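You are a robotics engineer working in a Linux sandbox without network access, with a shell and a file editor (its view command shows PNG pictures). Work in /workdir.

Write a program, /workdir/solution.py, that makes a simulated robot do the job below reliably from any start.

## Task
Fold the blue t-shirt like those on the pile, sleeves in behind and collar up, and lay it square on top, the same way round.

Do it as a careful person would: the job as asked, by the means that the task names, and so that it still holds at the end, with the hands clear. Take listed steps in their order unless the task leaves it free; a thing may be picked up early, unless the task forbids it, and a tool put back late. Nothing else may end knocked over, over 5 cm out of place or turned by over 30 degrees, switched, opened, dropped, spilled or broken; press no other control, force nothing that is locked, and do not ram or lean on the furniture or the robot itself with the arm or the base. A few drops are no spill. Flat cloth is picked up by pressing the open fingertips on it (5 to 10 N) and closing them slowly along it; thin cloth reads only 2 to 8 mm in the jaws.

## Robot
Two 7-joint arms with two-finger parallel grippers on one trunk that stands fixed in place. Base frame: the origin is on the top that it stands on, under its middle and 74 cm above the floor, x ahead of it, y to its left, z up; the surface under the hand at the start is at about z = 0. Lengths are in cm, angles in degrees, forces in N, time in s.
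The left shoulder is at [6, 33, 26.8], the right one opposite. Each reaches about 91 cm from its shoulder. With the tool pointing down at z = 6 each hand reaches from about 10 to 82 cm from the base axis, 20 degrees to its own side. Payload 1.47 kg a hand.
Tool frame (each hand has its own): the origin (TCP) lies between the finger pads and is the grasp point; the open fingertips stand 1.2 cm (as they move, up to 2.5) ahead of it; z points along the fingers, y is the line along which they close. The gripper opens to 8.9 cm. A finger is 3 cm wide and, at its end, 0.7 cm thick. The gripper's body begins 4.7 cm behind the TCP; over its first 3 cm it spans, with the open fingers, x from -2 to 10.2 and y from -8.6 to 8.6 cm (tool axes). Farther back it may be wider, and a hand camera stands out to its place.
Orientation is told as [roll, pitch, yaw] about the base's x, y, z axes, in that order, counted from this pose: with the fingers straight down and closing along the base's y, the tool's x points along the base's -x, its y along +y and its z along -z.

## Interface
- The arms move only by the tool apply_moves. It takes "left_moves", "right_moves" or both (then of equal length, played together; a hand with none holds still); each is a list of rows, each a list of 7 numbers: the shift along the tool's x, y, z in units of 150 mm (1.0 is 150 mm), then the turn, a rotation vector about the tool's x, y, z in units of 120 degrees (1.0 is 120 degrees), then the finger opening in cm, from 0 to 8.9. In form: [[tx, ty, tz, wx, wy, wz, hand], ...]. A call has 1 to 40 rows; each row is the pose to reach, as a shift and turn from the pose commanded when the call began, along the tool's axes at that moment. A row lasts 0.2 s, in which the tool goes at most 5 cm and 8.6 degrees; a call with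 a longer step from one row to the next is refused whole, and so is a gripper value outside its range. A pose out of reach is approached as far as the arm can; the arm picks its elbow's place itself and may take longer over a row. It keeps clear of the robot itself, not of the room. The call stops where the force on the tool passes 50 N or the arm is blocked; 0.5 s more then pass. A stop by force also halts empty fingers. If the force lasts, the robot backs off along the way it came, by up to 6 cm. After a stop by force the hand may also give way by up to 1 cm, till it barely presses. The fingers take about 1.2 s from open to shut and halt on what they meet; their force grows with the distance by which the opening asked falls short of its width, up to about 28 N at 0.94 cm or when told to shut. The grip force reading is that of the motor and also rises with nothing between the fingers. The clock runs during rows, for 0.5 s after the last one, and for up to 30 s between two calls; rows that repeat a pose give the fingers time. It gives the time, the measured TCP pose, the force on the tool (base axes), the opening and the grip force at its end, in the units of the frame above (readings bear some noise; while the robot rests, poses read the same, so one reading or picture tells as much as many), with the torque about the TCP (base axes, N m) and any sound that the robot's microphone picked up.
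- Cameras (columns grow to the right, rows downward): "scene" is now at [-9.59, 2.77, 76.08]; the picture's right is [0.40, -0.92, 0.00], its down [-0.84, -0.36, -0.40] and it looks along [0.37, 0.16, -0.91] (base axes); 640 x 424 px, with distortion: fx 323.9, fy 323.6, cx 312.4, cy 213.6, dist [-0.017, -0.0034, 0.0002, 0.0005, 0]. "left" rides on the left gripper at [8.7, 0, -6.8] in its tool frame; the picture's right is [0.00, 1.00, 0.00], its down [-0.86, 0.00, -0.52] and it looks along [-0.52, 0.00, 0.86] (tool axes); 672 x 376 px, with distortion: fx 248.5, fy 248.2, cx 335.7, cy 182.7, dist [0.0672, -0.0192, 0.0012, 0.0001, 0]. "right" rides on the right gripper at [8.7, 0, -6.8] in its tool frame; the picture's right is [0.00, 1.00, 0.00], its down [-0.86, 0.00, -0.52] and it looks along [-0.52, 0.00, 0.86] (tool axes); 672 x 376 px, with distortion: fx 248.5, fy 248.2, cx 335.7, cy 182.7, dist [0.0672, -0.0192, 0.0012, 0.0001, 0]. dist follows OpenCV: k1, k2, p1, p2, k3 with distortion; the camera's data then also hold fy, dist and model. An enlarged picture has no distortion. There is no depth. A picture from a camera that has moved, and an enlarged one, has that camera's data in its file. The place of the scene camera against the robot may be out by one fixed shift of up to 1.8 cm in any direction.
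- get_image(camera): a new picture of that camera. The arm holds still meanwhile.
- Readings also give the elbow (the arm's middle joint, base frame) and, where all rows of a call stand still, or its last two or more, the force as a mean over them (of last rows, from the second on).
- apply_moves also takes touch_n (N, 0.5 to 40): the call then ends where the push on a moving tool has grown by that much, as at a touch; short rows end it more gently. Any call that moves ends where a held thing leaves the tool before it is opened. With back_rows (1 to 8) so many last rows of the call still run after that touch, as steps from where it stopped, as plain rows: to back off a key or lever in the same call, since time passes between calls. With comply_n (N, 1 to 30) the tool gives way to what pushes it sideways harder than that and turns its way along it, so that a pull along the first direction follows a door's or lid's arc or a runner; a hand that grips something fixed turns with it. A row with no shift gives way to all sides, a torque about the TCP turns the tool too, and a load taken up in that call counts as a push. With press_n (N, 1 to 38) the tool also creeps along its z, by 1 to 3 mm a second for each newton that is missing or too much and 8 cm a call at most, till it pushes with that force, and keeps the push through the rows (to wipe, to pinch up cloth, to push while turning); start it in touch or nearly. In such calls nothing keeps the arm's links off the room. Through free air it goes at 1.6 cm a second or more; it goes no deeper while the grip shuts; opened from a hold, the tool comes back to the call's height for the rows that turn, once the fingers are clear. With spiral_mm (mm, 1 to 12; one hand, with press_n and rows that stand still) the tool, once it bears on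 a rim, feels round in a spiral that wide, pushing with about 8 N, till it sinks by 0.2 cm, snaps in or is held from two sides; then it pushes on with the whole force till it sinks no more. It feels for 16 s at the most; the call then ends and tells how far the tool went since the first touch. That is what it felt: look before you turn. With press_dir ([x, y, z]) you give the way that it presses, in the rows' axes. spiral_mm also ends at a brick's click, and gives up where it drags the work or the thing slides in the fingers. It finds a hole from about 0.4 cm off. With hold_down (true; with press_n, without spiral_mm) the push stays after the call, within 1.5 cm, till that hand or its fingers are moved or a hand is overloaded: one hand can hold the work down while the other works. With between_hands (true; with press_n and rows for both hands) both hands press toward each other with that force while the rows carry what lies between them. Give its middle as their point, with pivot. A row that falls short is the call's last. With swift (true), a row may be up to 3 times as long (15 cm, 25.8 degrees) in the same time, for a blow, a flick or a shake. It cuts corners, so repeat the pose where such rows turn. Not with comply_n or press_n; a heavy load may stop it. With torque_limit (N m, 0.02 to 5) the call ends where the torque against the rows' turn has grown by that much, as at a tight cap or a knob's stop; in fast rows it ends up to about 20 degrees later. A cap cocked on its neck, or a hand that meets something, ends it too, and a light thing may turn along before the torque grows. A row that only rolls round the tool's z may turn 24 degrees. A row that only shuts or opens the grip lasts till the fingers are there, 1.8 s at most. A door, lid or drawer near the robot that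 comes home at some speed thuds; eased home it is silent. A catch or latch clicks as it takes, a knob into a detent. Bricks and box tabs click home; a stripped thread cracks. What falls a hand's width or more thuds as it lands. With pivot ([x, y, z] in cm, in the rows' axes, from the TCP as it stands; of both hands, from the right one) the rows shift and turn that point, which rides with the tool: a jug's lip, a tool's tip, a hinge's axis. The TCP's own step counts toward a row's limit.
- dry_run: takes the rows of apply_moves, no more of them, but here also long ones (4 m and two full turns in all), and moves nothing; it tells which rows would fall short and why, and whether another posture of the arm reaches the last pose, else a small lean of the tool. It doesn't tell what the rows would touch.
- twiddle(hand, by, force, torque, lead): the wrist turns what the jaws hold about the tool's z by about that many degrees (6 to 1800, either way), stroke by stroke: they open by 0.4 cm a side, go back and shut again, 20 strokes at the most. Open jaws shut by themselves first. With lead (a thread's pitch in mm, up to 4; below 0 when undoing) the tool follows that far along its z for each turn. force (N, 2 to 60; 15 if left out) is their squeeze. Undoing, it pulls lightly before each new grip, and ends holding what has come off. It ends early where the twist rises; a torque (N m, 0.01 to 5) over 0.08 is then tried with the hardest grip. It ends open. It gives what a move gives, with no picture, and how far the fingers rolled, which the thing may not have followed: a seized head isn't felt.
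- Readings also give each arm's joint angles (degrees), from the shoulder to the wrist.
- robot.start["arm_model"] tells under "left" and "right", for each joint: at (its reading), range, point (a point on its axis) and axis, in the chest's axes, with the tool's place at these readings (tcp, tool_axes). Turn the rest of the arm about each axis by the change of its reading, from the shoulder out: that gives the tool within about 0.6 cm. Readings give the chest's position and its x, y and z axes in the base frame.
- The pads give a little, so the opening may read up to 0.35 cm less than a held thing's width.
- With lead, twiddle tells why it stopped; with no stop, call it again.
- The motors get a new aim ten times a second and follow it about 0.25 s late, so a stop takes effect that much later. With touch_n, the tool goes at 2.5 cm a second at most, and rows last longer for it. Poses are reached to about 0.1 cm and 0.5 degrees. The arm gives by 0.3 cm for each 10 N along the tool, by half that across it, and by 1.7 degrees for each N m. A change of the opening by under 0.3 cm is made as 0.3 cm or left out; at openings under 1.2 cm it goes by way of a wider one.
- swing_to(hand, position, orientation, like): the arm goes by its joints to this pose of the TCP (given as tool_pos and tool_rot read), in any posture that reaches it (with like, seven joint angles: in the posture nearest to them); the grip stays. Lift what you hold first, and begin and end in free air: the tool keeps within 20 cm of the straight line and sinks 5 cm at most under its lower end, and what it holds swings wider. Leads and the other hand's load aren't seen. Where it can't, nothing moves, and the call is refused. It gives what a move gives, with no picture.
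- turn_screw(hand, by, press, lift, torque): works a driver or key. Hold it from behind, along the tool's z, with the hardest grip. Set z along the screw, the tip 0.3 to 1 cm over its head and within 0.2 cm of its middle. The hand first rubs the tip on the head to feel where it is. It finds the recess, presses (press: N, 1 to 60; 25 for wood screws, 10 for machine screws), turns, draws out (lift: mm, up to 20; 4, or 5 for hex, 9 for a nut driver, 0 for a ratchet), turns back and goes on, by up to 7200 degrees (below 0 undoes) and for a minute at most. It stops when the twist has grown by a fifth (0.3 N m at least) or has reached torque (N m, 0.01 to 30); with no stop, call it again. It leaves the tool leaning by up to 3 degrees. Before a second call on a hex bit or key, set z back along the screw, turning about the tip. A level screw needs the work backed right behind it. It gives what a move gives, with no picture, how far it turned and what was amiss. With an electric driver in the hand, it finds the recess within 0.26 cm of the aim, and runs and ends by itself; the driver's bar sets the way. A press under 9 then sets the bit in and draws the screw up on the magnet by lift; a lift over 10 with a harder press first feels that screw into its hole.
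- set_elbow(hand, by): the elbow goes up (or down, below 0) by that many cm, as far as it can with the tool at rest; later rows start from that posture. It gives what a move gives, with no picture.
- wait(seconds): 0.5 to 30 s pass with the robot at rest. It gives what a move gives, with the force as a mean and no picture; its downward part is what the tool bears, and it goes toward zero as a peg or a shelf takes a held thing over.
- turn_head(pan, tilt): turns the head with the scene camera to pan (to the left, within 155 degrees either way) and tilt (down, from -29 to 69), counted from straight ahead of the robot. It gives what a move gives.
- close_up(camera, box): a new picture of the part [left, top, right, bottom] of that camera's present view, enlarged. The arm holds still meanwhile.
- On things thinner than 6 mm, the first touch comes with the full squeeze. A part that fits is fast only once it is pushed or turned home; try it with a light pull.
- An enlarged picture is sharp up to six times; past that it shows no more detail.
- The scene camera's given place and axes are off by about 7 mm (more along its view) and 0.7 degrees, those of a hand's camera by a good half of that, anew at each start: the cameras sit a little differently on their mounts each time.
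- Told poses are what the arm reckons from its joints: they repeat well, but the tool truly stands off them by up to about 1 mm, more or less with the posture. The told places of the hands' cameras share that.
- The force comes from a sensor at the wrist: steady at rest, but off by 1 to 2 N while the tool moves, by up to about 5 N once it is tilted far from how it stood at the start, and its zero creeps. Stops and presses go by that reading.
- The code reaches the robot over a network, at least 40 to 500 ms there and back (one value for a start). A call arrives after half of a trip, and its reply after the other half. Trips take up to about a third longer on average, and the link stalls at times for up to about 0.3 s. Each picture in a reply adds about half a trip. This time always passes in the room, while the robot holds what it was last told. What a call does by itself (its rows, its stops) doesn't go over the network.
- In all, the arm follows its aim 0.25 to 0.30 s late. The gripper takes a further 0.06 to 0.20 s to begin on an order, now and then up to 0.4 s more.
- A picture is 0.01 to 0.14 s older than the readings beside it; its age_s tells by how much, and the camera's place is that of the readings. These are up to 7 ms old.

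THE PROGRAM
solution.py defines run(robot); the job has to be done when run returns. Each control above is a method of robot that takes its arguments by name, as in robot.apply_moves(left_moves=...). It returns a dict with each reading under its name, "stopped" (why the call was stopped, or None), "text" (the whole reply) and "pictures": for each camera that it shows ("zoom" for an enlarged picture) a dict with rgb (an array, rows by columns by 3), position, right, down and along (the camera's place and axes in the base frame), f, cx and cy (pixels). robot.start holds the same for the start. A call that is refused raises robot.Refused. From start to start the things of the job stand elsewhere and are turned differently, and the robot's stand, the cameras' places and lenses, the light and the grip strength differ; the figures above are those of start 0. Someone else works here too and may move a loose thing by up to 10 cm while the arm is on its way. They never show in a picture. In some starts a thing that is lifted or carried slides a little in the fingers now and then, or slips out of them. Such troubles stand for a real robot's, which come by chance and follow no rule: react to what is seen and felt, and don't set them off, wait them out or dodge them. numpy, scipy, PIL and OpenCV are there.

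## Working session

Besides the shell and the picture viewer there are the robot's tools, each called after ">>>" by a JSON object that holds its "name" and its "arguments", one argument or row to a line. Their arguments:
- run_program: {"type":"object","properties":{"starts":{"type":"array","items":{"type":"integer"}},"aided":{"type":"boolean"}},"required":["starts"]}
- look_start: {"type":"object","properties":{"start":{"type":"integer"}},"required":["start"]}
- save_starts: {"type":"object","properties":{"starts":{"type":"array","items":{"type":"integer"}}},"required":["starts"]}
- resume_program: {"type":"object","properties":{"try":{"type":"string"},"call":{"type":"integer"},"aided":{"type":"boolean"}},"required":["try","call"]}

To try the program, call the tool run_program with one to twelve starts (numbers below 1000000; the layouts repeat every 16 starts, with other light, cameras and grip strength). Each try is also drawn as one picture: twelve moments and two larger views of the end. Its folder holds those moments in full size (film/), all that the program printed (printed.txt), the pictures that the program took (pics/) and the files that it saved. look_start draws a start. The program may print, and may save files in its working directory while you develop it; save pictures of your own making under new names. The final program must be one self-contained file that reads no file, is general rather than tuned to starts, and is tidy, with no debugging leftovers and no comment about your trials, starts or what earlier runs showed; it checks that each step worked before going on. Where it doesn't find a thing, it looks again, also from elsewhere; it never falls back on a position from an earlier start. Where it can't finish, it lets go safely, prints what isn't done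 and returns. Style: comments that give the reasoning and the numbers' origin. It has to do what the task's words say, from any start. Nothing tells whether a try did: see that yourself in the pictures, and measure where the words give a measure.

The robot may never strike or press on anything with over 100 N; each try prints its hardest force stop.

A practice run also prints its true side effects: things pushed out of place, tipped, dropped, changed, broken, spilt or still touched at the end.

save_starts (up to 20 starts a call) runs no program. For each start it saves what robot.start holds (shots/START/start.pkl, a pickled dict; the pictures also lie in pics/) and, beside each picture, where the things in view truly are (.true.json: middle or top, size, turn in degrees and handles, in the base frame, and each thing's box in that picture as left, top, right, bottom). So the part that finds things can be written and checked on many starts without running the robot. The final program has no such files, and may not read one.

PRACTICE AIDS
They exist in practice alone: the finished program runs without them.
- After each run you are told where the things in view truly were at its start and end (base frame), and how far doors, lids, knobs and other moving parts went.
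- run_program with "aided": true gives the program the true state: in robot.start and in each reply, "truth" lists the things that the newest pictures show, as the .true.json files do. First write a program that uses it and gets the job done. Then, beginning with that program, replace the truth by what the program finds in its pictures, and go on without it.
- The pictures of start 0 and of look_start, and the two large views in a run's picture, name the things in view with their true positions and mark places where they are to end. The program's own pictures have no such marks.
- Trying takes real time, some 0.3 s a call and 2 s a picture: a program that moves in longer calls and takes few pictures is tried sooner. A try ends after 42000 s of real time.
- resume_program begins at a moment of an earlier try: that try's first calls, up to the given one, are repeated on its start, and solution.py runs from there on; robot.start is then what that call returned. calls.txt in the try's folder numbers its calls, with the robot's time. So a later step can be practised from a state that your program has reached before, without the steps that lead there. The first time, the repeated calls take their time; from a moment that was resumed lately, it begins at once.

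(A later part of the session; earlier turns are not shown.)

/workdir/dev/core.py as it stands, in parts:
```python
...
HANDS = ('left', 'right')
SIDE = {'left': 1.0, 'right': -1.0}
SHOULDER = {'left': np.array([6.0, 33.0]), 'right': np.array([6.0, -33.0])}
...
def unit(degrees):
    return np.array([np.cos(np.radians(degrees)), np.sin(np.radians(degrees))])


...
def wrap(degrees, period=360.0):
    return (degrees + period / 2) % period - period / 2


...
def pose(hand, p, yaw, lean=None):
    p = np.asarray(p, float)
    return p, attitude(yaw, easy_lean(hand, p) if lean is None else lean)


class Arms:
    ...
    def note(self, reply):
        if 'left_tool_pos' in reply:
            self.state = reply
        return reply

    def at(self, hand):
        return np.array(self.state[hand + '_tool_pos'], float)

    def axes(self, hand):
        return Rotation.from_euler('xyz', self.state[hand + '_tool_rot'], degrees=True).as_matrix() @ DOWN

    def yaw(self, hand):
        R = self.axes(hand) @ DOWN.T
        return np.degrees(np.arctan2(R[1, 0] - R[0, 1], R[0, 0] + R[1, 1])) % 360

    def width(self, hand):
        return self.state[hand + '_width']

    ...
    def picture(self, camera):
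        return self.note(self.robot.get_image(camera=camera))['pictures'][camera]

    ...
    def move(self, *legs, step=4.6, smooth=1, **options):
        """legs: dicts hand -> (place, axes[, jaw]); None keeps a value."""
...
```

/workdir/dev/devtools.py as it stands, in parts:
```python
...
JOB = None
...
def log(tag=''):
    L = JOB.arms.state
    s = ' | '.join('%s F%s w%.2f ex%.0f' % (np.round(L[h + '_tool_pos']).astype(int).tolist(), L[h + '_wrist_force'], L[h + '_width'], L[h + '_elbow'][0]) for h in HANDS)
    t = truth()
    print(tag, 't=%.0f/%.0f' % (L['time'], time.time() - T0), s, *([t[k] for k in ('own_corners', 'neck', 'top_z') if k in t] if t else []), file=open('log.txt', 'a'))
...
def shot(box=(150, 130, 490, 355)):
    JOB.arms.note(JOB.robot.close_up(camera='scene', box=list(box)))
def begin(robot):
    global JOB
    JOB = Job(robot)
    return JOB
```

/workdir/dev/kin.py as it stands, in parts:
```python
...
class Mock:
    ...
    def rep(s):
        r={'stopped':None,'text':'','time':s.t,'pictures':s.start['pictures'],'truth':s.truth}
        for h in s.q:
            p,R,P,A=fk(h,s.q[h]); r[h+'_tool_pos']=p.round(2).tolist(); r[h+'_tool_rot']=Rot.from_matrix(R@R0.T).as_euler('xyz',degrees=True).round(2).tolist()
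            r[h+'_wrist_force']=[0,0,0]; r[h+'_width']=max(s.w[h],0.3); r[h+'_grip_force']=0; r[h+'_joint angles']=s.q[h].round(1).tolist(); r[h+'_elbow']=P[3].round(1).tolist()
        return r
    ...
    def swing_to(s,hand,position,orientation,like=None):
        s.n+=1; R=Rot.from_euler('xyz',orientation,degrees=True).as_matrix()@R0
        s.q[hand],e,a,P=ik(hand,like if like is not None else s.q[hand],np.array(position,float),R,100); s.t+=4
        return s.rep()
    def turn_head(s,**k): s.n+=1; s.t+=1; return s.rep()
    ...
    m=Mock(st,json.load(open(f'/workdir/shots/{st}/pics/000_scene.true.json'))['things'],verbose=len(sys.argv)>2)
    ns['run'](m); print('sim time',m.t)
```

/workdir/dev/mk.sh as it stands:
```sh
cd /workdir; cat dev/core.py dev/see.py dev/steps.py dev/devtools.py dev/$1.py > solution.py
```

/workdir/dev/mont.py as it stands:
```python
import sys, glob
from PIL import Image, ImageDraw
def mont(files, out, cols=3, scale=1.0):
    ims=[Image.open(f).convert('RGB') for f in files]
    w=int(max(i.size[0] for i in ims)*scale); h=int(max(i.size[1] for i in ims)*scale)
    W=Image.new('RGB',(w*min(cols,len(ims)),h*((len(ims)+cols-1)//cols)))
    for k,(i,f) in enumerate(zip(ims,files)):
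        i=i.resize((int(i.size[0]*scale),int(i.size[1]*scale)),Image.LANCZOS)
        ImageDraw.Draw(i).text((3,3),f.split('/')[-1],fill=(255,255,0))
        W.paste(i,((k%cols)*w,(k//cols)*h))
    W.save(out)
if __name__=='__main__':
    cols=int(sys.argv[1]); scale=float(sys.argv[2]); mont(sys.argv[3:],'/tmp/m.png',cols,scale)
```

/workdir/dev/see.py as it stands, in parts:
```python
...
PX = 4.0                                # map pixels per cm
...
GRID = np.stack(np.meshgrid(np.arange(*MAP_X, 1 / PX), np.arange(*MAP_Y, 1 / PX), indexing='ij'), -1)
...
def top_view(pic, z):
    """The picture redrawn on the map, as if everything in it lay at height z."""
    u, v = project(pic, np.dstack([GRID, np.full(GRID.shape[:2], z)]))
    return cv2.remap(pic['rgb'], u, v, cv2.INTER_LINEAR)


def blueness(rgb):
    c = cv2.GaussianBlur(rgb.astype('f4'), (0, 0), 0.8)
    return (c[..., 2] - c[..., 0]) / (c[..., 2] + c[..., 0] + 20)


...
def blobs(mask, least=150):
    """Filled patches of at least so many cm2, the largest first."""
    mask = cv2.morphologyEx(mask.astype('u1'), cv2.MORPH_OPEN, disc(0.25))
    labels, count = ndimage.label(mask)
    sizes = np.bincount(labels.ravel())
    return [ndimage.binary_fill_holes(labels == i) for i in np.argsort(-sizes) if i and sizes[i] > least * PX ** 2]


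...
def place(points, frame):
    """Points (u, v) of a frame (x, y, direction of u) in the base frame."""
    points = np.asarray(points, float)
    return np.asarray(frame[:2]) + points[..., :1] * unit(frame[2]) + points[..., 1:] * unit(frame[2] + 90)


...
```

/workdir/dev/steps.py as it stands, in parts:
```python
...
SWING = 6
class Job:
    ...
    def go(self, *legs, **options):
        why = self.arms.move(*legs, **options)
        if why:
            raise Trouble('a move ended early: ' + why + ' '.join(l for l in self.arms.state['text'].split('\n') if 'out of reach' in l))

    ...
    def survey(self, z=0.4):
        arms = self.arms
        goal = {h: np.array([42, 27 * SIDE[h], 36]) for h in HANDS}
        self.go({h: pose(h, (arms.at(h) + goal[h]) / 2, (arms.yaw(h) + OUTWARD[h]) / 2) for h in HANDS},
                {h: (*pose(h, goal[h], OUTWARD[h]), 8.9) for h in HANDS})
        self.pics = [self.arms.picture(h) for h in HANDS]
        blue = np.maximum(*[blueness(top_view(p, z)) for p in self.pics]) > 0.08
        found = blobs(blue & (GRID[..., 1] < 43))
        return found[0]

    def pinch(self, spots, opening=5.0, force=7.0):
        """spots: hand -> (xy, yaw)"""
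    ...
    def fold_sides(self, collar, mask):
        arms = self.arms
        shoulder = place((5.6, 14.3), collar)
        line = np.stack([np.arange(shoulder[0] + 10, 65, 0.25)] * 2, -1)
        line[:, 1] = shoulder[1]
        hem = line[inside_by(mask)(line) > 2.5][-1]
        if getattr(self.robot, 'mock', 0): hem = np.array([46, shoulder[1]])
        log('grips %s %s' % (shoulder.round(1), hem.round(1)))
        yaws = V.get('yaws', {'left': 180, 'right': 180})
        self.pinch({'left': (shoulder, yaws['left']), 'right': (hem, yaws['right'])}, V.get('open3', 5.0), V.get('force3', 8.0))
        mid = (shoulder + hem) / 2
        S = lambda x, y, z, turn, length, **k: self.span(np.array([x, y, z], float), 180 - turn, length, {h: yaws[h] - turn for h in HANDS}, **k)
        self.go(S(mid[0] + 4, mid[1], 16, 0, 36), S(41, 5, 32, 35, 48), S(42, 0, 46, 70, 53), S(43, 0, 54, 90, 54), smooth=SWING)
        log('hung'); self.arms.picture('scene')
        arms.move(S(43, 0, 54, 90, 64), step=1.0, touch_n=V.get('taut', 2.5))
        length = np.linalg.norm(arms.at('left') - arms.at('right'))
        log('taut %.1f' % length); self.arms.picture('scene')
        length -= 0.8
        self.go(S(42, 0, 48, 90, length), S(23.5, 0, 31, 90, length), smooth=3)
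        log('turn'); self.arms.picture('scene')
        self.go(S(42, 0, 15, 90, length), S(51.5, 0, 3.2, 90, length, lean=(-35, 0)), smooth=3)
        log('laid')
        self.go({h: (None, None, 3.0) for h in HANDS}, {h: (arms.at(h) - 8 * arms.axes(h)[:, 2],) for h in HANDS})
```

View /tmp/m.png

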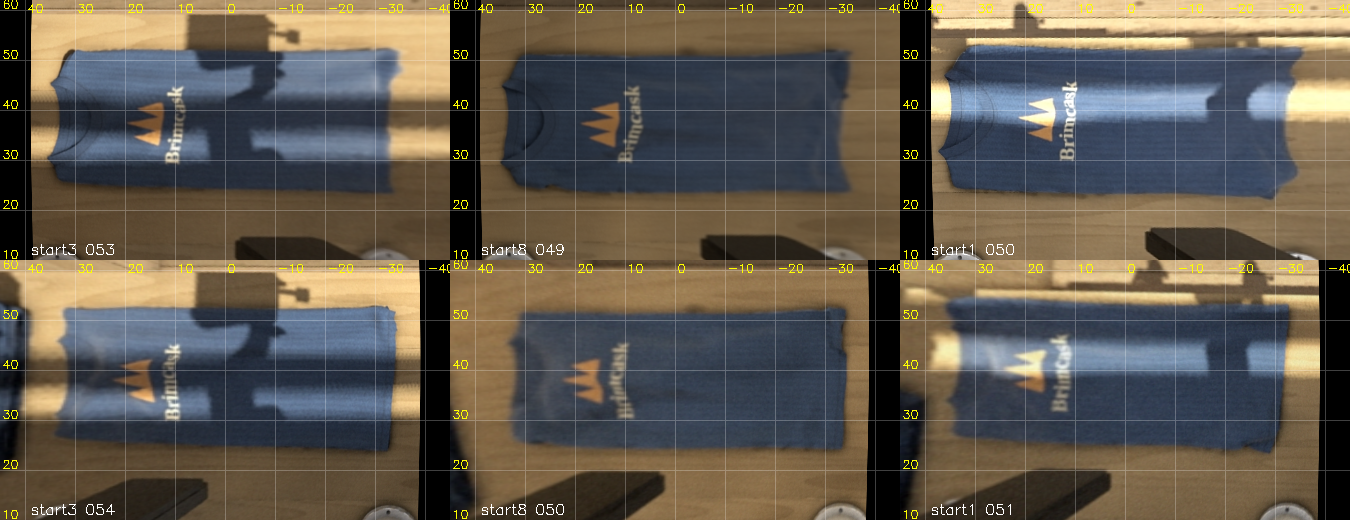

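```bash
cd /workdir && cat >> dev/see.py <<'E'


def box_around(mask, heading):
    """Smallest rectangle round a patch: (x, y, direction nearest to heading), length, width."""
    points = GRID[mask & ~ndimage.binary_erosion(mask)]
    angle = cv2.minAreaRect(points.astype('f4'))[2]
    heading += wrap(angle - heading, 90)
    u, v = points @ unit(heading), points @ unit(heading + 90)
    middle = (u.max() + u.min()) / 2 * unit(heading) + (v.max() + v.min()) / 2 * unit(heading + 90)
    return np.r_[middle, heading], np.ptp(u) + 1 / PX, np.ptp(v) + 1 / PX


def local(points, frame):
    d = np.asarray(points, float) - np.asarray(frame[:2])
    return np.stack([d @ unit(frame[2]), d @ unit(frame[2] + 90)], -1)


def edges_at(mask, frame, u):
    """Where the patch ends to the right and left (v) on the cross line at u."""
    p = local(GRID[mask], frame)
    v = p[np.abs(p[:, 0] - u) < 1.0, 1]
    return v.min(), v.max()
E
python3 - <<'E'
s=open('/workdir/dev/steps.py').read()
s=s.replace("if getattr(self.robot, 'mock', 0):","if MOCK:")
s=s.replace("""        blue = np.maximum(*[blueness(top_view(p, z)) for p in self.pics]) > 0.08
        found = blobs(blue & (GRID[..., 1] < 43))
        return found[0]
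""","""        blue = np.where(GRID[..., 1] > 0, *[blueness(top_view(p, z)) for p in self.pics]) > 0.08
        found = blobs(blue & (GRID[..., 1] < 43))
        return found[0]

    def look_at_pile(self, z=3.5):
        self.go({'left': (*pose('left', (32, 56, 44), 270, (0, 20)), 8.9)})
        self.pile_pic = self.arms.picture('left')
        mask = blobs((blueness(top_view(self.pile_pic, z)) > 0.08) & (GRID[..., 1] > 30))[0]
        return box_around(mask, 0)
""")
open('/workdir/dev/steps.py','w').write(s)
s=open('/workdir/dev/devtools.py').read()
s=s.replace("    global JOB\n","    global JOB, MOCK\n    MOCK = type(robot).__name__ == 'Mock'\n")
open('/workdir/dev/devtools.py','w').write(s)
s=open('/workdir/dev/kin.py').read()
s=s.replace("    ns['run'](m)","""    import os
    if os.environ.get('T'): m.start['time']=float(os.environ['T'])
    if os.environ.get('HOME0'):
        for h,sg in(('left',1),('right',-1)): m.swing_to(h,[42,27*sg,36],[0,0,-90*sg],[10,-20,0,115,0,90,100])
        m.start.update({k:v for k,v in m.rep().items() if k!='time'})
    ns['run'](m)""")
open('/workdir/dev/kin.py','w').write(s)
E
cat > dev/x3.py <<'E'
def rect_mask(frame, l, w):
    p = local(GRID, frame); return (np.abs(p[..., 0]) < l / 2) & (np.abs(p[..., 1]) < w / 2)

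def hold(x, y, z, heading, half, leans=(None, None), dyaw=(0, 0), **k):
    """hands either side of (x, y); heading = direction of u"""
    o = np.r_[unit(heading + 90), 0] * half
    return {**{h: pose(h, np.array([x, y, z]) + o * SIDE[h], 270 + heading + d, l) for h, l, d in zip(HANDS, leans, dyaw)}, **k}

def run(robot):
    job = begin(robot); arms = job.arms
    t = robot.start['time']; var = 1 if t > 100 else 2 if t < 88.5 else 3
    L = 36.6
    mask = job.survey(0.8)
    if MOCK: mask = rect_mask((38, 1, -90), 67, 27)
    f, l, w = box_around(mask, -90); log('strip %s %.1f %.1f' % (f.round(1), l, w))
    u = -l / 2 + (L if var != 2 else 6.0)
    lo, hi = edges_at(mask, f, u)
    spots = {'left': place((u, hi - 2.2), f), 'right': place((u, lo + 2.2), f)}
    half = (hi - lo) / 2 - 2.2 + 0.3
    c = (spots['left'] + spots['right']) / 2
    if var == 1:
        job.pinch({h: (spots[h], 270 + f[2]) for h in HANDS}, 4.0)
        job.go(hold(c[0], c[1] + 10, 18, -80, half, (None, (0, 25))), hold(37, c[1] + 16, 36, -55, half, (None, (0, 35))), hold(36, 8, 44, -20, half), hold(32, 0, 44, 0, half), smooth=SWING)
        log('hung'); arms.picture('scene')
        job.go(hold(20, 0, 42, 0, half), hold(20, 0, 38, 0, half), hold(42, 0, 15, 0, half), hold(53, 0, 3.6, 0, half, ((-35, 0),) * 2), smooth=4)
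        heading = 0
    elif var == 3:
        job.pinch({h: (spots[h], 270 + f[2]) for h in HANDS}, 4.0)
        job.go(hold(c[0], c[1] + 10, 18, -90, half, (None, (0, 25))), hold(c[0], c[1] + 13, 38, -90, half, (None, (0, 40))), smooth=SWING)
        log('hung'); arms.picture('scene')
        job.go(hold(40, -10, 18, -90, half), hold(41, -26, 3.6, -90, half, ((0, 35),) * 2), smooth=4)
        heading = -90
    else:
        P = {'left': pose('left', (*spots['left'], 4.0), 270), 'right': pose('right', (*spots['right'], 4.0), 270, (0, 35))}
        job.go({'left': pose('left', (52, 29, 20), 270), 'right': pose('right', (30, -5, 25), 180)})
        job.go({h: (p - 7 * R[:, 2], R, 4.0) for h, (p, R) in P.items()}, P)
        arms.move({'left': (), 'right': (), 'rows': 5}, press_n=7); arms.move({h: (None, None, 0.0) for h in HANDS}, press_n=7); log('pinch')
        D = dict(dyaw=(90, 90))
        job.go(hold(c[0], c[1] - 14, 20, -90, half, (None, (0, 35)), **D), hold(38, 0, 42, -50, half, (None, (0, 25)), **D), hold(38, 0, 56, -20, half, **D), hold(36, 0, 66, 0, half, **D), smooth=SWING)
        log('hung'); arms.picture('scene')
        job.go(hold(27, 0, 65, 0, half, **D), hold(27, 0, 60, 0, half, **D), hold(52, 0, 36, 0, half, **D), hold(50, 0, 32, 0, half, **D), hold(23, 0, 4, 0, half, **D), smooth=4)
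        heading = 0
    log('laid')
    job.go({h: (None, None, 3.0) for h in HANDS}, {h: (arms.at(h) - 8 * arms.axes(h)[:, 2],) for h in HANDS})
    mask = job.survey(1.0); shot((150, 150, 490, 375))
    if MOCK: mask = rect_mask((36, 0, 0) if heading == 0 else (40, -8, -90), 36.5, 27)
    f, l, w = box_around(mask, heading); log('packet %s %.1f %.1f' % (f.round(1), l, w))
    try:
        pile, pl, pw = job.look_at_pile(); log('pile %s %.1f %.1f' % (pile.round(1), pl, pw))
    except Exception as e:
        log('no pile %r' % e); pile = np.array([33, 60, 0.])
    if var != 3: pile = np.array({1: (37.1, 55.6, -5), 2: (22.3, 58.4, 18)}[var])
    elif MOCK: pile = np.array([31.3, 64.1, 5])
    ug = 9.5
    u = -l / 2 + ug
    lo, hi = edges_at(mask, f, u)
    spots = {'left': place((u, hi - 2.2), f), 'right': place((u, lo + 2.2), f)}
    half = (hi - lo) / 2 - 2.2 + 0.3
    c = (spots['left'] + spots['right']) / 2
    job.go({'left': pose('left', (44, 24, 30), 270), 'right': pose('right', (36, -20, 25), 180)})
    job.pinch({h: (spots[h], 270 + f[2]) for h in HANDS}, {1: 5.0, 2: 6.5, 3: 5.0}[var], 9.0)
    d = unit(f[2])
    job.go(hold(*(c + 8 * d), 14, f[2], half), hold(*(c + 16 * d), 30, f[2], half), hold(43, 5, 38, -15, half), smooth=SWING)
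    log('lifted'); arms.picture('scene')
    hang = l - ug + 0.5
    def over(u, z):
        p = place((u, 0), pile)
        right = p - unit(pile[2] + 90) * half
        out = right - SHOULDER['right']; r = np.linalg.norm(out); out /= r
        p = p - out * max(0, r - 86.5)
        right = p - unit(pile[2] + 90) * half
        if right[0] < 22: p = p + unit(pile[2]) * (22 - right[0]) / unit(pile[2])[0]
        lean = np.interp(z, [7, 27, 40], [46, 54, 66]) - 1.5 * max(0, 86.5 - r)
        return hold(*p, z, pile[2], half, (unit(pile[2] + 90) * 20, out * lean))
    job.go(hold(48, 32, 40, -10, half), over(l / 2, 4 + hang + 5), over(l / 2, 4 + hang + 1), smooth=SWING)
    log('over'); arms.picture('scene')
    job.go(over(l / 2 - 3, 4 + hang - 3.5), over(0, 4 + hang - l / 2 + 1), over(-l / 2 + ug, 7.6), smooth=3)
    log('laid')
    job.go({'right': (None, None, 3.0)}, {'right': (arms.at('right') - 10 * arms.axes('right')[:, 2],)}, {'right': pose('right', (42, -5, 30), 230)})
    job.go({'left': (np.r_[place((-l / 2 + ug, half), pile), 7.6],)}, step=2.0)
    job.go({'left': (None, None, 3.0)}, {'left': (arms.at('left') - 10 * arms.axes('left')[:, 2],)})
    try: job.look_at_pile()
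    except Exception: pass
    log('end'); arms.note(robot.turn_head(pan=50, tilt=48)); arms.picture('scene')
E
sh dev/mk.sh x3; for t in 111 87 90; do echo T $t; HOME0=1 T=$t python3 dev/kin.py 3 | tail -22; done
```

```text
T 111
sim time 66.60000000000002
T 87
   mock call 10 left err=0 ang=10 ex=1 ey=32 j4=136 j4m=71 j6=124 j7=174 j5=77 gap=21 [36. 11. 66.] REACH J7
   mock call 12 left err=0 ang=3 ex=-15 ey=19 j4=157 j4m=52 j6=165 j7=174 j5=94 gap=21 [23. 11.  4.] REACH WALL J7
   mock call 13 left err=0 ang=0 ex=-15 ey=16 j4=157 j4m=150 j6=123 j7=174 j5=91 gap=20 [23. 11. 12.] WALL J7
   mock call 14 left err=0 ang=0 ex=-11 ey=23 j4=148 j4m=113 j6=122 j7=155 j5=71 gap=22 [42. 27. 36.] WALL
   mock call 14 right err=0 ang=1 ex=-1 ey=-16 j4=157 j4m=102 j6=173 j7=174 j5=76 gap=22 [ 42. -27.  36.] J6 J7
   mock call 20 right err=13 ang=35 ex=35 ey=-34 j4=118 j4m=103 j6=178 j7=174 j5=74 gap=48 [ 34. -32.  29.] REACH J6 J7
   mock call 21 left err=0 ang=0 ex=-15 ey=20 j4=155 j4m=122 j6=94 j7=82 j5=84 gap=27 [27. 11.  4.] WALL
   mock call 21 right err=27 ang=77 ex=34 ey=-14 j4=155 j4m=120 j6=178 j7=174 j5=21 gap=27 [ 27. -29.  24.] REACH J6 J7
   mock call 22 left err=0 ang=0 ex=-15 ey=12 j4=155 j4m=155 j6=85 j7=81 j5=84 gap=27 [27. 11.  4.] WALL
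   mock call 22 right err=0 ang=0 ex=34 ey=-14 j4=155 j4m=155 j6=178 j7=174 j5=3 gap=27 [ 27. -29.  24.] J6 J7
   mock call 23 left err=0 ang=0 ex=-15 ey=12 j4=155 j4m=155 j6=85 j7=81 j5=84 gap=27 [27. 11.  4.] WALL
   mock call 23 right err=0 ang=0 ex=34 ey=-14 j4=155 j4m=155 j6=178 j7=174 j5=3 gap=27 [ 27. -29.  24.] J6 J7
   mock call 24 left err=0 ang=0 ex=-15 ey=14 j4=154 j4m=96 j6=111 j7=81 j5=83 gap=27 [46. 16. 38.] WALL
   mock call 24 right err=32 ang=78 ex=34 ey=-14 j4=155 j4m=97 j6=178 j7=174 j5=24 gap=27 [ 35. -37.  38.] REACH J6 J7
   mock call 26 right err=35 ang=171 ex=29 ey=1 j4=128 j4m=76 j6=178 j7=174 j5=113 gap=23 [64. 20. 32.] REACH J6 J7
   mock call 28 right err=39 ang=32 ex=34 ey=4 j4=95 j4m=80 j6=65 j7=18 j5=119 gap=30 [52. 21.  8.] REACH
sim time 74.10000000000001
T 90
   mock call 11 left err=12 ang=8 ex=12 ey=30 j4=91 j4m=27 j6=98 j7=53 j5=11 gap=18 [ 45. -16.   3.] REACH
   mock call 11 right err=0 ang=0 ex=-3 ey=-9 j4=175 j4m=130 j6=59 j7=42 j5=34 gap=18 [ 30. -26.   4.] J4
   mock call 12 left err=3 ang=2 ex=20 ey=7 j4=27 j4m=27 j6=102 j7=53 j5=1 gap=18 [ 44. -18.  10.] REACH
   mock call 13 right err=0 ang=0 ex=-8 ey=-28 j4=168 j4m=117 j6=85 j7=95 j5=13 gap=19 [ 42. -27.  36.] WALL
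   mock call 23 left err=0 ang=0 ex=8 ey=33 j4=107 j4m=79 j6=87 j7=100 j5=5 gap=15 [46. 16. 38.] GAP
   mock call 23 right err=0 ang=0 ex=-1 ey=-6 j4=148 j4m=100 j6=89 j7=59 j5=6 gap=15 [40. -6. 38.] GAP
   mock call 27 left err=0 ang=0 ex=6 ey=61 j4=148 j4m=112 j6=65 j7=69 j5=32 gap=14 [22. 74.  8.] GAP
   mock call 27 right err=0 ang=0 ex=12 ey=29 j4=56 j4m=43 j6=16 j7=27 j5=7 gap=14 [24. 52.  8.] GAP
   mock call 28 right err=0 ang=0 ex=8 ey=29 j4=118 j4m=43 j6=74 j7=14 j5=5 gap=14 [42. -5. 30.] GAP
sim time 63.800000000000004
```

```bash
cd /workdir && python3 - <<'E'
s=open('/workdir/dev/core.py').read()
s=s.replace("""        return np.degrees(np.arctan2(R[1, 0] - R[0, 1], R[0, 0] + R[1, 1])) % 360
""","""        middle = 195 - 35 * SIDE[hand]
        return middle + wrap(np.degrees(np.arctan2(R[1, 0] - R[0, 1], R[0, 0] + R[1, 1])) - middle)
""")
open('/workdir/dev/core.py','w').write(s)
s=open('/workdir/dev/x3.py').read()
s=s.replace("pose('left', (*spots['left'], 4.0), 270)","pose('left', (*spots['left'], 4.0), 90)").replace("pose('left', (52, 29, 20), 270)","pose('left', (52, 29, 20), 150)").replace("dyaw=(90, 90)","dyaw=(-90, 90)")
s=s.replace("hold(41, -26, 3.6, -90, half, ((0, 35),) * 2)","hold(40, -22, 3.6, -90, half, ((0, 0), (0, 15)))").replace("hold(40, -10, 18, -90, half)","hold(40, -8, 18, -90, half)").replace("(40, -8, -90)","(40, -4, -90)")
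s=s.replace("hold(27, 0, 65, 0, half, **D), hold(27, 0, 60, 0, half, **D)","hold(29, 0, 65, 0, half, **D), hold(29, 0, 60, 0, half, **D)")
s=s.replace("""    u = -l / 2 + ug
""","""    u = -l / 2 + ug
""").replace("    job.go(hold(*(c + 8 * d), 14, f[2], half), hold(*(c + 16 * d), 30, f[2], half), hold(43, 5, 38, -15, half), smooth=SWING)","    job.go(hold(*(c + 8 * d), 14, f[2], half), hold(*(c + 14 * d), 30, f[2] * 0.7, half), hold(43, 0, 38, -5, half), smooth=SWING)")
open('/workdir/dev/x3.py','w').write(s)
E
sh dev/mk.sh x3; for t in 111 87 90; do echo T $t; HOME0=1 T=$t python3 dev/kin.py 3 | tail -22; done
```

```text
T 111
sim time 66.80000000000001
T 87
   mock call 28 left err=0 ang=0 ex=-1 ey=57 j4=160 j4m=121 j6=69 j7=81 j5=56 gap=14 [15. 68.  8.] GAP
   mock call 28 right err=0 ang=0 ex=14 ey=26 j4=65 j4m=54 j6=21 j7=33 j5=15 gap=14 [22. 46.  8.] GAP
   mock call 29 right err=0 ang=0 ex=8 ey=26 j4=116 j4m=64 j6=74 j7=25 j5=11 gap=14 [42. -5. 30.] GAP
   mock call 31 left err=0 ang=0 ex=-7 ey=55 j4=167 j4m=165 j6=48 j7=76 j5=61 gap=51 [12. 63. 17.] WALL
   mock call 32 left err=0 ang=0 ex=-9 ey=49 j4=162 j4m=115 j6=86 j7=64 j5=37 gap=52 [32. 56. 44.] WALL
sim time 75.50000000000001
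T 90
   mock call 11 right err=0 ang=0 ex=-1 ey=-9 j4=176 j4m=130 j6=56 j7=43 j5=32 gap=20 [ 29. -22.   4.] J4
   mock call 12 right err=0 ang=0 ex=-8 ey=-28 j4=176 j4m=174 j6=45 j7=7 j5=19 gap=22 [ 29. -24.  11.] WALL J4
   mock call 13 right err=0 ang=0 ex=-8 ey=-26 j4=170 j4m=117 j6=85 j7=97 j5=6 gap=22 [ 42. -27.  36.] WALL
   mock call 27 left err=0 ang=0 ex=6 ey=61 j4=148 j4m=112 j6=65 j7=69 j5=31 gap=14 [22. 74.  8.] GAP
   mock call 27 right err=0 ang=0 ex=12 ey=29 j4=56 j4m=43 j6=16 j7=29 j5=4 gap=14 [24. 52.  8.] GAP
   mock call 28 right err=0 ang=0 ex=8 ey=29 j4=118 j4m=43 j6=74 j7=16 j5=3 gap=14 [42. -5. 30.] GAP
sim time 63.80000000000001
```

```bash
cd /workdir && python3 - <<'E'
s=open('/workdir/dev/x3.py').read()
s=s.replace("hold(40, -22, 3.6, -90, half, ((0, 0), (0, 15)))","hold(41, -21, 3.6, -90, half)")
s=s.replace("(unit(pile[2] + 90) * 20, out * lean)","(unit(pile[2] + 90) * (8 if z < 20 else 18), out * lean)")
open('/workdir/dev/x3.py','w').write(s)
E
sh dev/mk.sh x3; for t in 111 87 90; do echo T $t; HOME0=1 T=$t python3 dev/kin.py 3 | tail -22; done
```

```text
T 111
sim time 66.80000000000001
T 87
   mock call 28 left err=0 ang=0 ex=-0 ey=60 j4=156 j4m=120 j6=69 j7=75 j5=26 gap=14 [15. 68.  8.] GAP
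   mock call 28 right err=0 ang=0 ex=14 ey=26 j4=65 j4m=54 j6=21 j7=33 j5=15 gap=14 [22. 46.  8.] GAP
   mock call 29 right err=0 ang=0 ex=8 ey=26 j4=116 j4m=64 j6=74 j7=25 j5=11 gap=14 [42. -5. 30.] GAP
sim time 75.50000000000001
T 90
   mock call 27 left err=0 ang=0 ex=7 ey=64 j4=141 j4m=110 j6=65 j7=67 j5=20 gap=14 [22. 74.  8.] GAP
   mock call 27 right err=0 ang=0 ex=12 ey=29 j4=56 j4m=43 j6=16 j7=30 j5=3 gap=14 [24. 52.  8.] GAP
   mock call 28 right err=0 ang=0 ex=9 ey=29 j4=118 j4m=43 j6=74 j7=17 j5=4 gap=14 [42. -5. 30.] GAP
sim time 63.40000000000001
```

>>> {"name": "resume_program", "arguments": {
  "try": "009_start3",
  "call": 39,
  "aided": true
}}

```text
start 3: the program ran to its end; ended at 193 s after 32 calls; force stops 0; side effects: none; picture: runs/010_start3/film.png
truly, at the start (base frame, cm): blue t-shirt middle [30.1, -3.5, 0.8], its own corners (two of the hem, then the upper outer ends) [[51.4, -18.8, 1.6], [39.8, 15.4, 1.6], [9.2, 18.2, 0.3], [25.3, -19.4, 0.9]], the middle of its top edge [13.7, -13.0, 0.6], 55% lying open
truly, at the end (base frame, cm): blue t-shirt middle [40.6, 55.9, 4.9], its own corners (two of the hem, then the upper outer ends) [[35.3, 45.6, 4.1], [30.3, 70.7, 2.4], [33.2, 65.4, 4.7], [32.5, 43.8, 4.0]], the middle of its top edge [33.5, 58.1, 4.5], 32% lying open; folded blue t-shirt middle [37.1, 55.6, 2.9], turned 85.0 degrees; folded blue t-shirt middle [35.5, 55.9, 0.9], turned 83.0 degrees
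```

>>> {"name": "resume_program", "arguments": {
  "try": "009_start8",
  "call": 39,
  "aided": true
}}

```text
start 8: the program crashed; ended at 152 s after 26 calls; force stops 0; side effects: staff tee is still touched; picture: runs/011_start8/film.png
truly, at the start (base frame, cm): blue t-shirt middle [31.7, -3.1, 0.8], its own corners (two of the hem, then the upper outer ends) [[46.4, -24.8, 1.6], [47.3, 11.2, 1.6], [19.6, 24.4, 0.3], [21.7, -16.4, 0.9]], the middle of its top edge [13.1, -6.4, 0.6], 55% lying open; folded blue t-shirt middle [22.3, 58.4, 2.9], turned 108.0 degrees
truly, at the end (base frame, cm): blue t-shirt middle [35.6, 59.9, 7.3], its own corners (two of the hem, then the upper outer ends) [[30.9, 46.0, 12.9], [40.8, 36.6, 0.2], [31.3, 69.8, 6.3], [43.1, 56.6, 9.7]], the middle of its top edge [23.9, 71.3, 4.1], 19% lying open; folded blue t-shirt middle [22.3, 58.4, 2.9], turned 108.0 degrees; folded blue t-shirt middle [21.2, 57.7, 0.9], turned 105.0 degrees
Traceback (most recent call last):
  File "solution.py", line 449, in run
    job.go(over(l / 2 - 3, 4 + hang - 3.5), over(0, 4 + hang - l / 2 + 1), over(-l / 2 + ug, 7.6), smooth=3)
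    ~~~~~~^^^^^^^^^^^^^^^^^^^^^^^^^^^^^^^^^^^^^^^^^^^^^^^^^^^^^^^^^^^^^^^^^^^^^^^^^^^^^^^^^^^^^^^^^^^^^^^^^^
  File "solution.py", line 251, in go
    raise Trouble('a move ended early: ' + why + ' '.join(l for l in self.arms.state['text'].split('\n') if 'out of reach' in l))
<run_path>.Trouble: a move ended early: stopped in row 8 (left hand): the arm was blocked (upper arm on something outside); the commanded pose is now the measured one
```

>>> {"name": "resume_program", "arguments": {
  "try": "009_start1",
  "call": 39,
  "aided": true
}}

```text
start 1: the program ran to its end; ended at 161 s after 32 calls; force stops 0; side effects: none; picture: runs/012_start1/film.png
truly, at the start (base frame, cm): blue t-shirt middle [27.6, -5.7, 0.8], its own corners (two of the hem, then the upper outer ends) [[46.4, -23.9, 1.6], [39.9, 11.5, 1.6], [10.1, 18.8, 0.3], [20.5, -20.8, 0.9]], the middle of its top edge [10.0, -12.7, 0.6], 55% lying open
truly, at the end (base frame, cm): blue t-shirt middle [27.3, 62.3, 4.2], its own corners (two of the hem, then the upper outer ends) [[39.4, 56.5, 0.8], [13.1, 73.7, 2.9], [13.1, 68.8, 5.9], [24.7, 47.4, 4.0]], the middle of its top edge [14.2, 62.5, 4.1], 32% lying open; folded blue t-shirt middle [18.9, 57.6, 2.9], turned 82.0 degrees
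```

```bash
cd /workdir; for r in 010_start3 011_start8 012_start1; do echo $r; cut -c1-250 runs/$r/log.txt; ls runs/$r/pics/*.png | xargs -n1 basename | tr '\n' ' '; echo; done; rm -f /tmp/m.png; python3 dev/mont.py 4 0.62 $(for r in 010_start3 012_start1 011_start8; do ls runs/$r/pics/*.png | grep -E 'scene|zoom' | tail -5 | head -4; done)
```

```text
010_start3
strip [ 38.7   0.5 -90.8] 69.0 28.8 t=113/756 [42, 27, 36] F[0.0, 0.2, 0.0] w8.89 ex1 | [42, -27, 36] F[-0.2, 0.1, -0.3] w8.89 ex0 [[34.9, -32.7, 0.2], [49.3, -34.2, 0.2], [36.0, 18.5, 1.0], [39.4, 19.7, 0.1]] [38.2, 32.4, 0.2] 3.1
pinch t=125/827 [50, -2, 3] F[-0.9, -0.1, 7.6] w0.42 ex20 | [27, -1, 3] F[-1.2, 0.1, 8.2] w0.30 ex12 [[35.3, -31.5, 0.2], [48.9, -33.3, 0.3], [36.0, 17.3, 1.0], [39.6, 18.6, 0.1]] [38.3, 31.2, 0.2] 3.1
hung t=132/913 [32, 12, 44] F[0.0, 0.1, -0.5] w0.42 ex1 | [32, -12, 44] F[-0.1, 0.4, -0.9] w0.27 ex1 [[34.7, -16.5, 7.1], [37.3, 11.4, 9.3], [31.0, 4.7, 15.1], [32.5, -12.2, 10.4]] [30.5, -1.1, 7.7] 42.6
laid t=138/990 [53, 11, 4] F[0.0, -0.3, 0.8] w0.42 ex30 | [53, -12, 4] F[-0.3, 0.6, -0.3] w0.23 ex30 [[23.0, -17.5, 2.1], [24.7, 14.5, 0.2], [25.9, 6.1, 1.0], [22.5, -13.3, 1.2]] [18.3, -1.4, 0.2] 4.9
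packet [35.2 -1.6  2.6] 35.9 40.9 t=146/1019 [42, 27, 36] F[-0.1, 0.3, -0.2] w8.89 ex1 | [42, -27, 36] F[0.0, 0.1, -0.2] w8.89 ex1 [[22.9, -17.5, 2.0], [24.7, 14.5, 0.2], [25.9, 6.1, 1.0], [22.4, -13.3, 1.1]] [18.3, -1.4, 0.2] 4.8
pile [36.8 56.2 -4.2] 35.4 27.9 t=151/1023 [32, 56, 44] F[0.2, -0.3, 0.0] w8.89 ex-7 | [42, -27, 36] F[-0.1, 0.1, -0.4] w8.85 ex1 [[22.9, -17.5, 2.0], [24.7, 14.5, 0.2], [25.9, 6.1, 1.0], [22.4, -13.3, 1.1]] [18.3, -1.4, 0.2] 4.8
pinch t=164/1100 [26, 16, 3] F[-0.2, -0.5, 9.4] w0.76 ex5 | [28, -19, 3] F[1.0, 0.8, 7.3] w0.72 ex7 [[23.8, -17.8, 0.5], [26.0, 13.9, 0.1], [25.4, 6.3, 1.0], [22.9, -13.6, 0.3]] [18.5, -0.7, 0.2] 4.2
lifted t=168/1151 [45, 18, 37] F[-0.3, -0.1, -1.0] w0.65 ex6 | [41, -18, 37] F[-0.2, 0.2, -0.5] w0.68 ex6 [[25.8, 6.2, 1.3], [44.2, 15.6, 34.4], [41.4, 10.0, 32.9], [40.7, -12.6, 29.6]] [39.9, 1.9, 27.9] 37.2
over t=174/1218 [57, 72, 32] F[0.0, -0.4, -0.7] w0.65 ex23 | [54, 36, 32] F[0.5, 0.2, 0.0] w0.65 ex18 [[36.0, 45.7, 4.1], [56.2, 70.7, 28.6], [53.5, 64.5, 26.5], [53.3, 42.2, 26.6]] [51.9, 56.0, 23.3] 33.4
laid t=178/1273 [30, 74, 8] F[0.6, -0.6, -0.1] w0.68 ex16 | [27, 38, 8] F[0.6, 0.4, 0.1] w0.61 ex10 [[35.3, 45.6, 4.1], [30.1, 72.3, 4.3], [33.3, 65.4, 4.8], [32.4, 43.8, 4.0]] [33.5, 58.1, 4.5] 8.4
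end t=189/1386 [32, 56, 44] F[0.2, -0.3, -0.3] w8.89 ex-6 | [42, -5, 30] F[-0.3, -0.1, -0.2] w3.00 ex9 [[35.3, 45.6, 4.1], [30.3, 70.7, 2.4], [33.2, 65.4, 4.7], [32.5, 43.8, 4.0]] [33.5, 58.1, 4.5] 8.2
057_zoom.png 059_left.png 060_right.png 067_scene.png 072_left.png 073_right.png 074_zoom.png 077_left.png 085_scene.png 087_scene.png 094_left.png 096_scene.png 
011_start8
strip [ 37.6   0.2 -88.8] 68.8 27.8 t=88/636 [42, 27, 36] F[0.0, -0.1, -0.1] w8.88 ex2 | [42, -27, 36] F[0.1, -0.3, -0.1] w8.88 ex0 [[34.2, -32.2, 0.2], [44.7, -32.7, 0.3], [31.5, 18.7, 1.7], [39.0, 18.4, 0.2]] [37.2, 33.2, 0.2] 3.6
pinch t=100/695 [49, 29, 3] F[-4.9, 0.9, 8.6] w0.55 ex17 | [27, 29, 3] F[3.8, -2.6, 5.9] w0.44 ex20 [[34.2, -31.7, 0.2], [44.6, -32.3, 0.3], [31.9, 19.5, 1.4], [39.3, 18.8, 0.3]] [38.0, 32.6, 1.1] 3.3
hung t=107/775 [36, 11, 66] F[-0.1, -1.6, -0.9] w0.48 ex4 | [36, -11, 66] F[0.5, 2.3, 0.3] w0.41 ex14 [[40.4, -14.8, 7.1], [46.1, 8.6, 4.9], [41.3, 10.3, 44.3], [36.0, -13.1, 45.8]] [35.7, -0.4, 60.0] 67.4
laid t=113/848 [23, 11, 4] F[0.4, -5.1, -0.1] w0.48 ex8 | [23, -11, 4] F[0.1, 4.2, 0.1] w0.41 ex16 [[29.8, -16.6, 0.2], [33.9, 13.3, 0.1], [43.0, 7.9, 1.4], [44.5, -14.9, 2.7]] [20.4, -0.2, 1.2] 6.5
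packet [37.1  0.   8.9] 35.1 36.1 t=122/881 [42, 27, 36] F[-0.3, -0.1, -0.2] w8.88 ex1 | [42, -27, 36] F[0.4, -0.2, 0.1] w8.88 ex2 [[29.8, -16.6, 0.2], [34.0, 13.3, 0.2], [43.0, 7.9, 1.3], [44.5, -15.0, 2.7]] [20.1, -0.2, 0.2] 6.5
pile [22.6 58.6 17.7] 35.3 27.9 t=126/884 [32, 56, 44] F[0.0, 0.0, 0.1] w8.88 ex-7 | [42, -27, 36] F[0.1, -0.1, 0.5] w8.88 ex2 [[29.8, -16.6, 0.2], [34.0, 13.3, 0.2], [43.0, 7.9, 1.3], [44.5, -15.0, 2.7]] [20.1, -0.2, 0.2] 6.5
pinch t=138/980 [27, 11, 3] F[-1.1, -0.4, 9.4] w0.81 ex8 | [32, -15, 4] F[0.5, -0.5, 10.3] w0.55 ex13 [[30.9, -17.6, 0.2], [32.5, 12.9, 0.1], [41.6, 7.9, 1.2], [42.9, -15.3, 2.3]] [20.0, 1.0, 0.2] 5.0
lifted t=142/1036 [44, 14, 37] F[0.0, -0.3, -0.9] w0.70 ex7 | [42, -14, 38] F[0.3, 0.4, -0.5] w0.52 ex11 [[40.8, -16.0, 34.3], [34.4, -0.3, 0.3], [43.2, 9.2, 20.6], [47.0, -5.8, 20.1]] [39.1, 14.0, 25.9] 37.6
over t=147/1113 [33, 72, 31] F[-0.1, 0.0, -0.4] w0.70 ex2 | [42, 46, 31] F[0.7, 0.3, 0.8] w0.48 ex12 [[43.2, 47.1, 27.0], [40.8, 36.6, 0.2], [33.9, 67.7, 14.8], [42.1, 56.0, 13.4]] [29.2, 72.5, 17.7] 31.8
052_zoom.png 054_left.png 055_right.png 064_scene.png 070_left.png 071_right.png 072_zoom.png 074_left.png 082_scene.png 084_scene.png 
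012_start1
strip [ 38.2   2.2 -89.7] 69.8 29.6 t=91/827 [42, 27, 36] F[0.4, 0.4, 0.2] w8.88 ex2 | [42, -27, 36] F[0.2, 0.1, -0.1] w8.88 ex-0 [[30.1, -31.1, 0.2], [45.0, -31.5, 0.1], [35.5, 22.0, 0.7], [39.1, 21.2, 0.1]] [39.6, 34.6, 0.2] 3.6
pinch t=103/948 [51, 1, 3] F[-1.0, 1.0, 7.2] w0.41 ex20 | [26, 1, 3] F[0.1, -0.7, 7.1] w0.64 ex13 [[30.7, -29.8, 0.2], [45.2, -29.8, 0.2], [35.6, 20.8, 0.8], [39.3, 20.0, 0.1]] [40.0, 33.2, 0.2] 3.4
hung t=107/995 [51, 14, 38] F[0.0, 0.4, -0.6] w0.41 ex12 | [25, 14, 38] F[0.3, -0.1, -1.0] w0.48 ex0 [[28.1, 14.7, 4.6], [53.0, 8.6, 3.2], [45.4, 14.1, 8.0], [33.0, 14.3, 9.0]] [38.1, 16.4, 1.7] 36.8
laid t=111/1042 [54, -21, 4] F[-0.1, 1.2, 2.9] w0.41 ex22 | [28, -21, 4] F[1.1, 1.7, 5.0] w0.48 ex5 [[30.3, 8.0, 0.8], [53.7, 3.6, 0.2], [48.5, 4.5, 1.3], [35.6, 4.1, 0.5]] [42.0, 11.7, 0.2] 4.2
packet [ 39.9  -4.8 -90. ] 36.8 37.0 t=118/1085 [42, 27, 36] F[0.2, 0.8, 0.1] w8.88 ex2 | [42, -27, 36] F[0.2, 0.0, 0.1] w8.88 ex-0 [[30.3, 8.0, 0.8], [53.6, 3.6, 0.2], [48.5, 4.6, 1.2], [35.6, 4.1, 0.5]] [42.0, 11.7, 0.2] 4.1
pile [19.  57.5 -7.1] 35.3 28.2 t=122/1088 [32, 56, 44] F[-0.2, 1.6, -1.3] w8.88 ex-7 | [42, -27, 36] F[0.3, -0.2, 0.1] w8.88 ex-0 [[30.3, 8.0, 0.8], [53.6, 3.6, 0.2], [48.5, 4.6, 1.2], [35.6, 4.1, 0.5]] [42.0, 11.7, 0.2] 4.1
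pinch t=134/1160 [55, 4, 3] F[-0.5, 0.3, 8.9] w0.71 ex21 | [24, 4, 3] F[0.0, -0.1, 8.8] w0.64 ex14 [[29.5, 7.7, 0.2], [53.6, 4.2, 0.1], [49.0, 4.9, 2.0], [35.5, 4.7, 0.6]] [42.1, 10.9, 0.2] 3.9
lifted t=139/1246 [44, 16, 37] F[0.5, -0.1, -0.9] w0.64 ex8 | [42, -16, 38] F[0.2, 0.5, -0.3] w0.52 ex4 [[32.6, 9.1, 1.1], [43.6, 15.4, 33.1], [43.0, 10.0, 34.6], [41.7, -7.6, 25.8]] [39.1, 3.2, 30.0] 37.2
over t=144/1308 [39, 71, 33] F[-0.3, 0.8, -1.7] w0.64 ex1 | [35, 40, 33] F[0.3, 0.3, -0.8] w0.52 ex16 [[38.6, 54.0, 1.2], [38.7, 71.7, 28.6], [37.7, 66.1, 28.8], [37.2, 49.1, 23.2]] [33.4, 59.4, 25.8] 33.8
laid t=146/1349 [26, 72, 8] F[-0.6, 1.0, 1.7] w0.64 ex-6 | [22, 41, 8] F[0.6, 0.5, 0.6] w0.52 ex16 [[38.6, 54.0, 1.2], [25.4, 72.8, 3.5], [25.0, 67.7, 6.8], [24.6, 47.3, 4.0]] [20.4, 61.0, 4.1] 8.9
end t=158/1472 [32, 56, 44] F[-0.3, 1.2, -0.9] w8.88 ex-6 | [42, -5, 30] F[0.2, -0.1, -0.2] w3.00 ex8 [[39.4, 56.5, 0.8], [13.1, 73.7, 2.9], [13.1, 68.8, 5.9], [24.7, 47.4, 4.0]] [14.2, 62.5, 4.1] 8.6
054_zoom.png 056_left.png 057_right.png 064_scene.png 069_left.png 070_right.png 071_zoom.png 074_left.png 082_scene.png 084_scene.png 091_left.png 093_scene.png 
```

View /tmp/m.png

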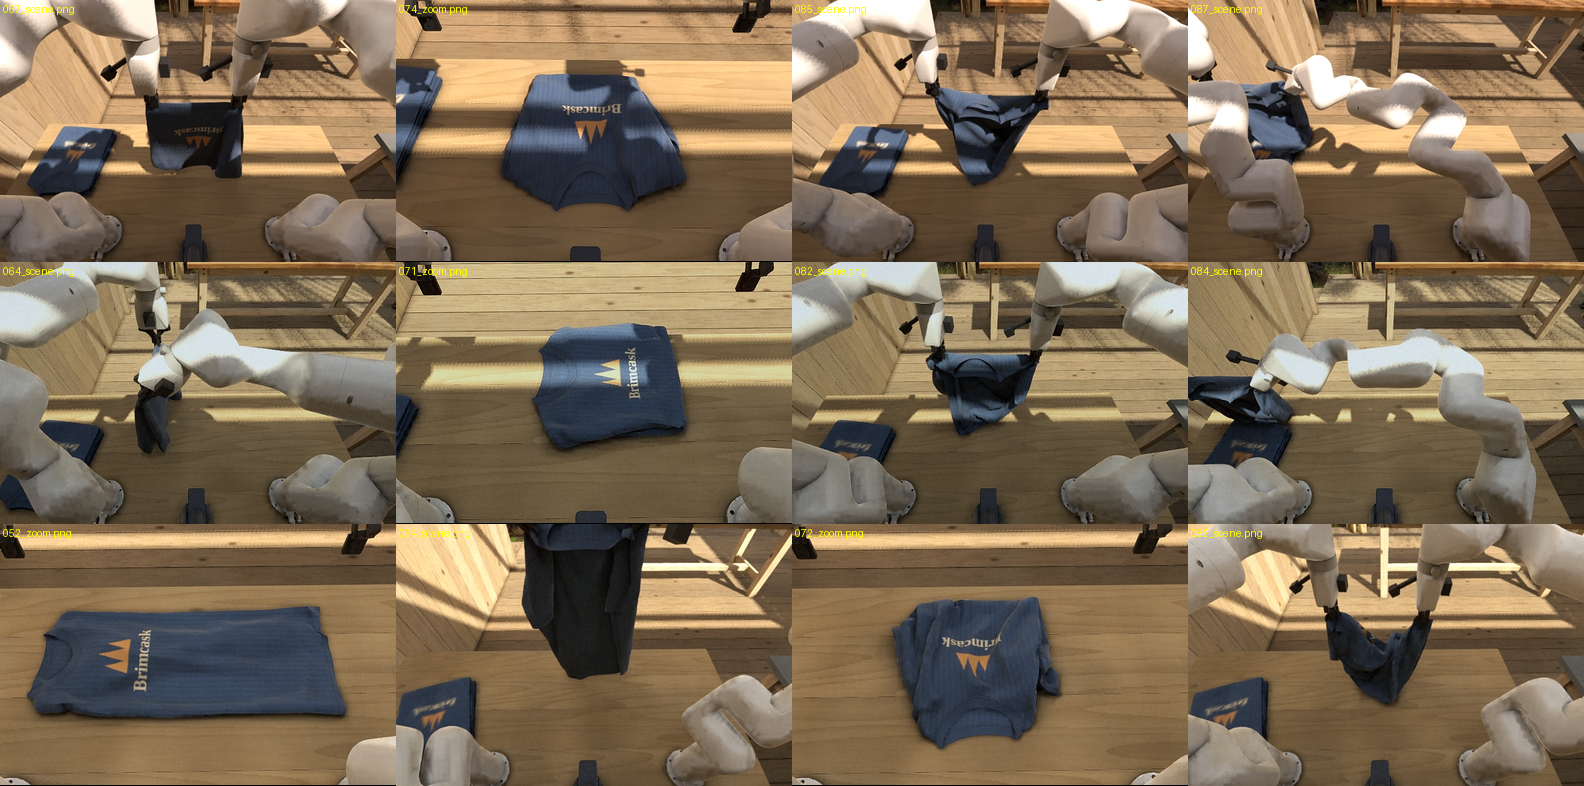

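```bash
cd /workdir
rm -f /tmp/m.png; python3 dev/mont.py 3 0.8 runs/010_start3/pics/{072_left,074_zoom,094_left}.png runs/012_start1/pics/{069_left,071_zoom,091_left}.png runs/011_start8/pics/{064_scene,072_zoom,074_left}.png
```

```text
(no output)
```

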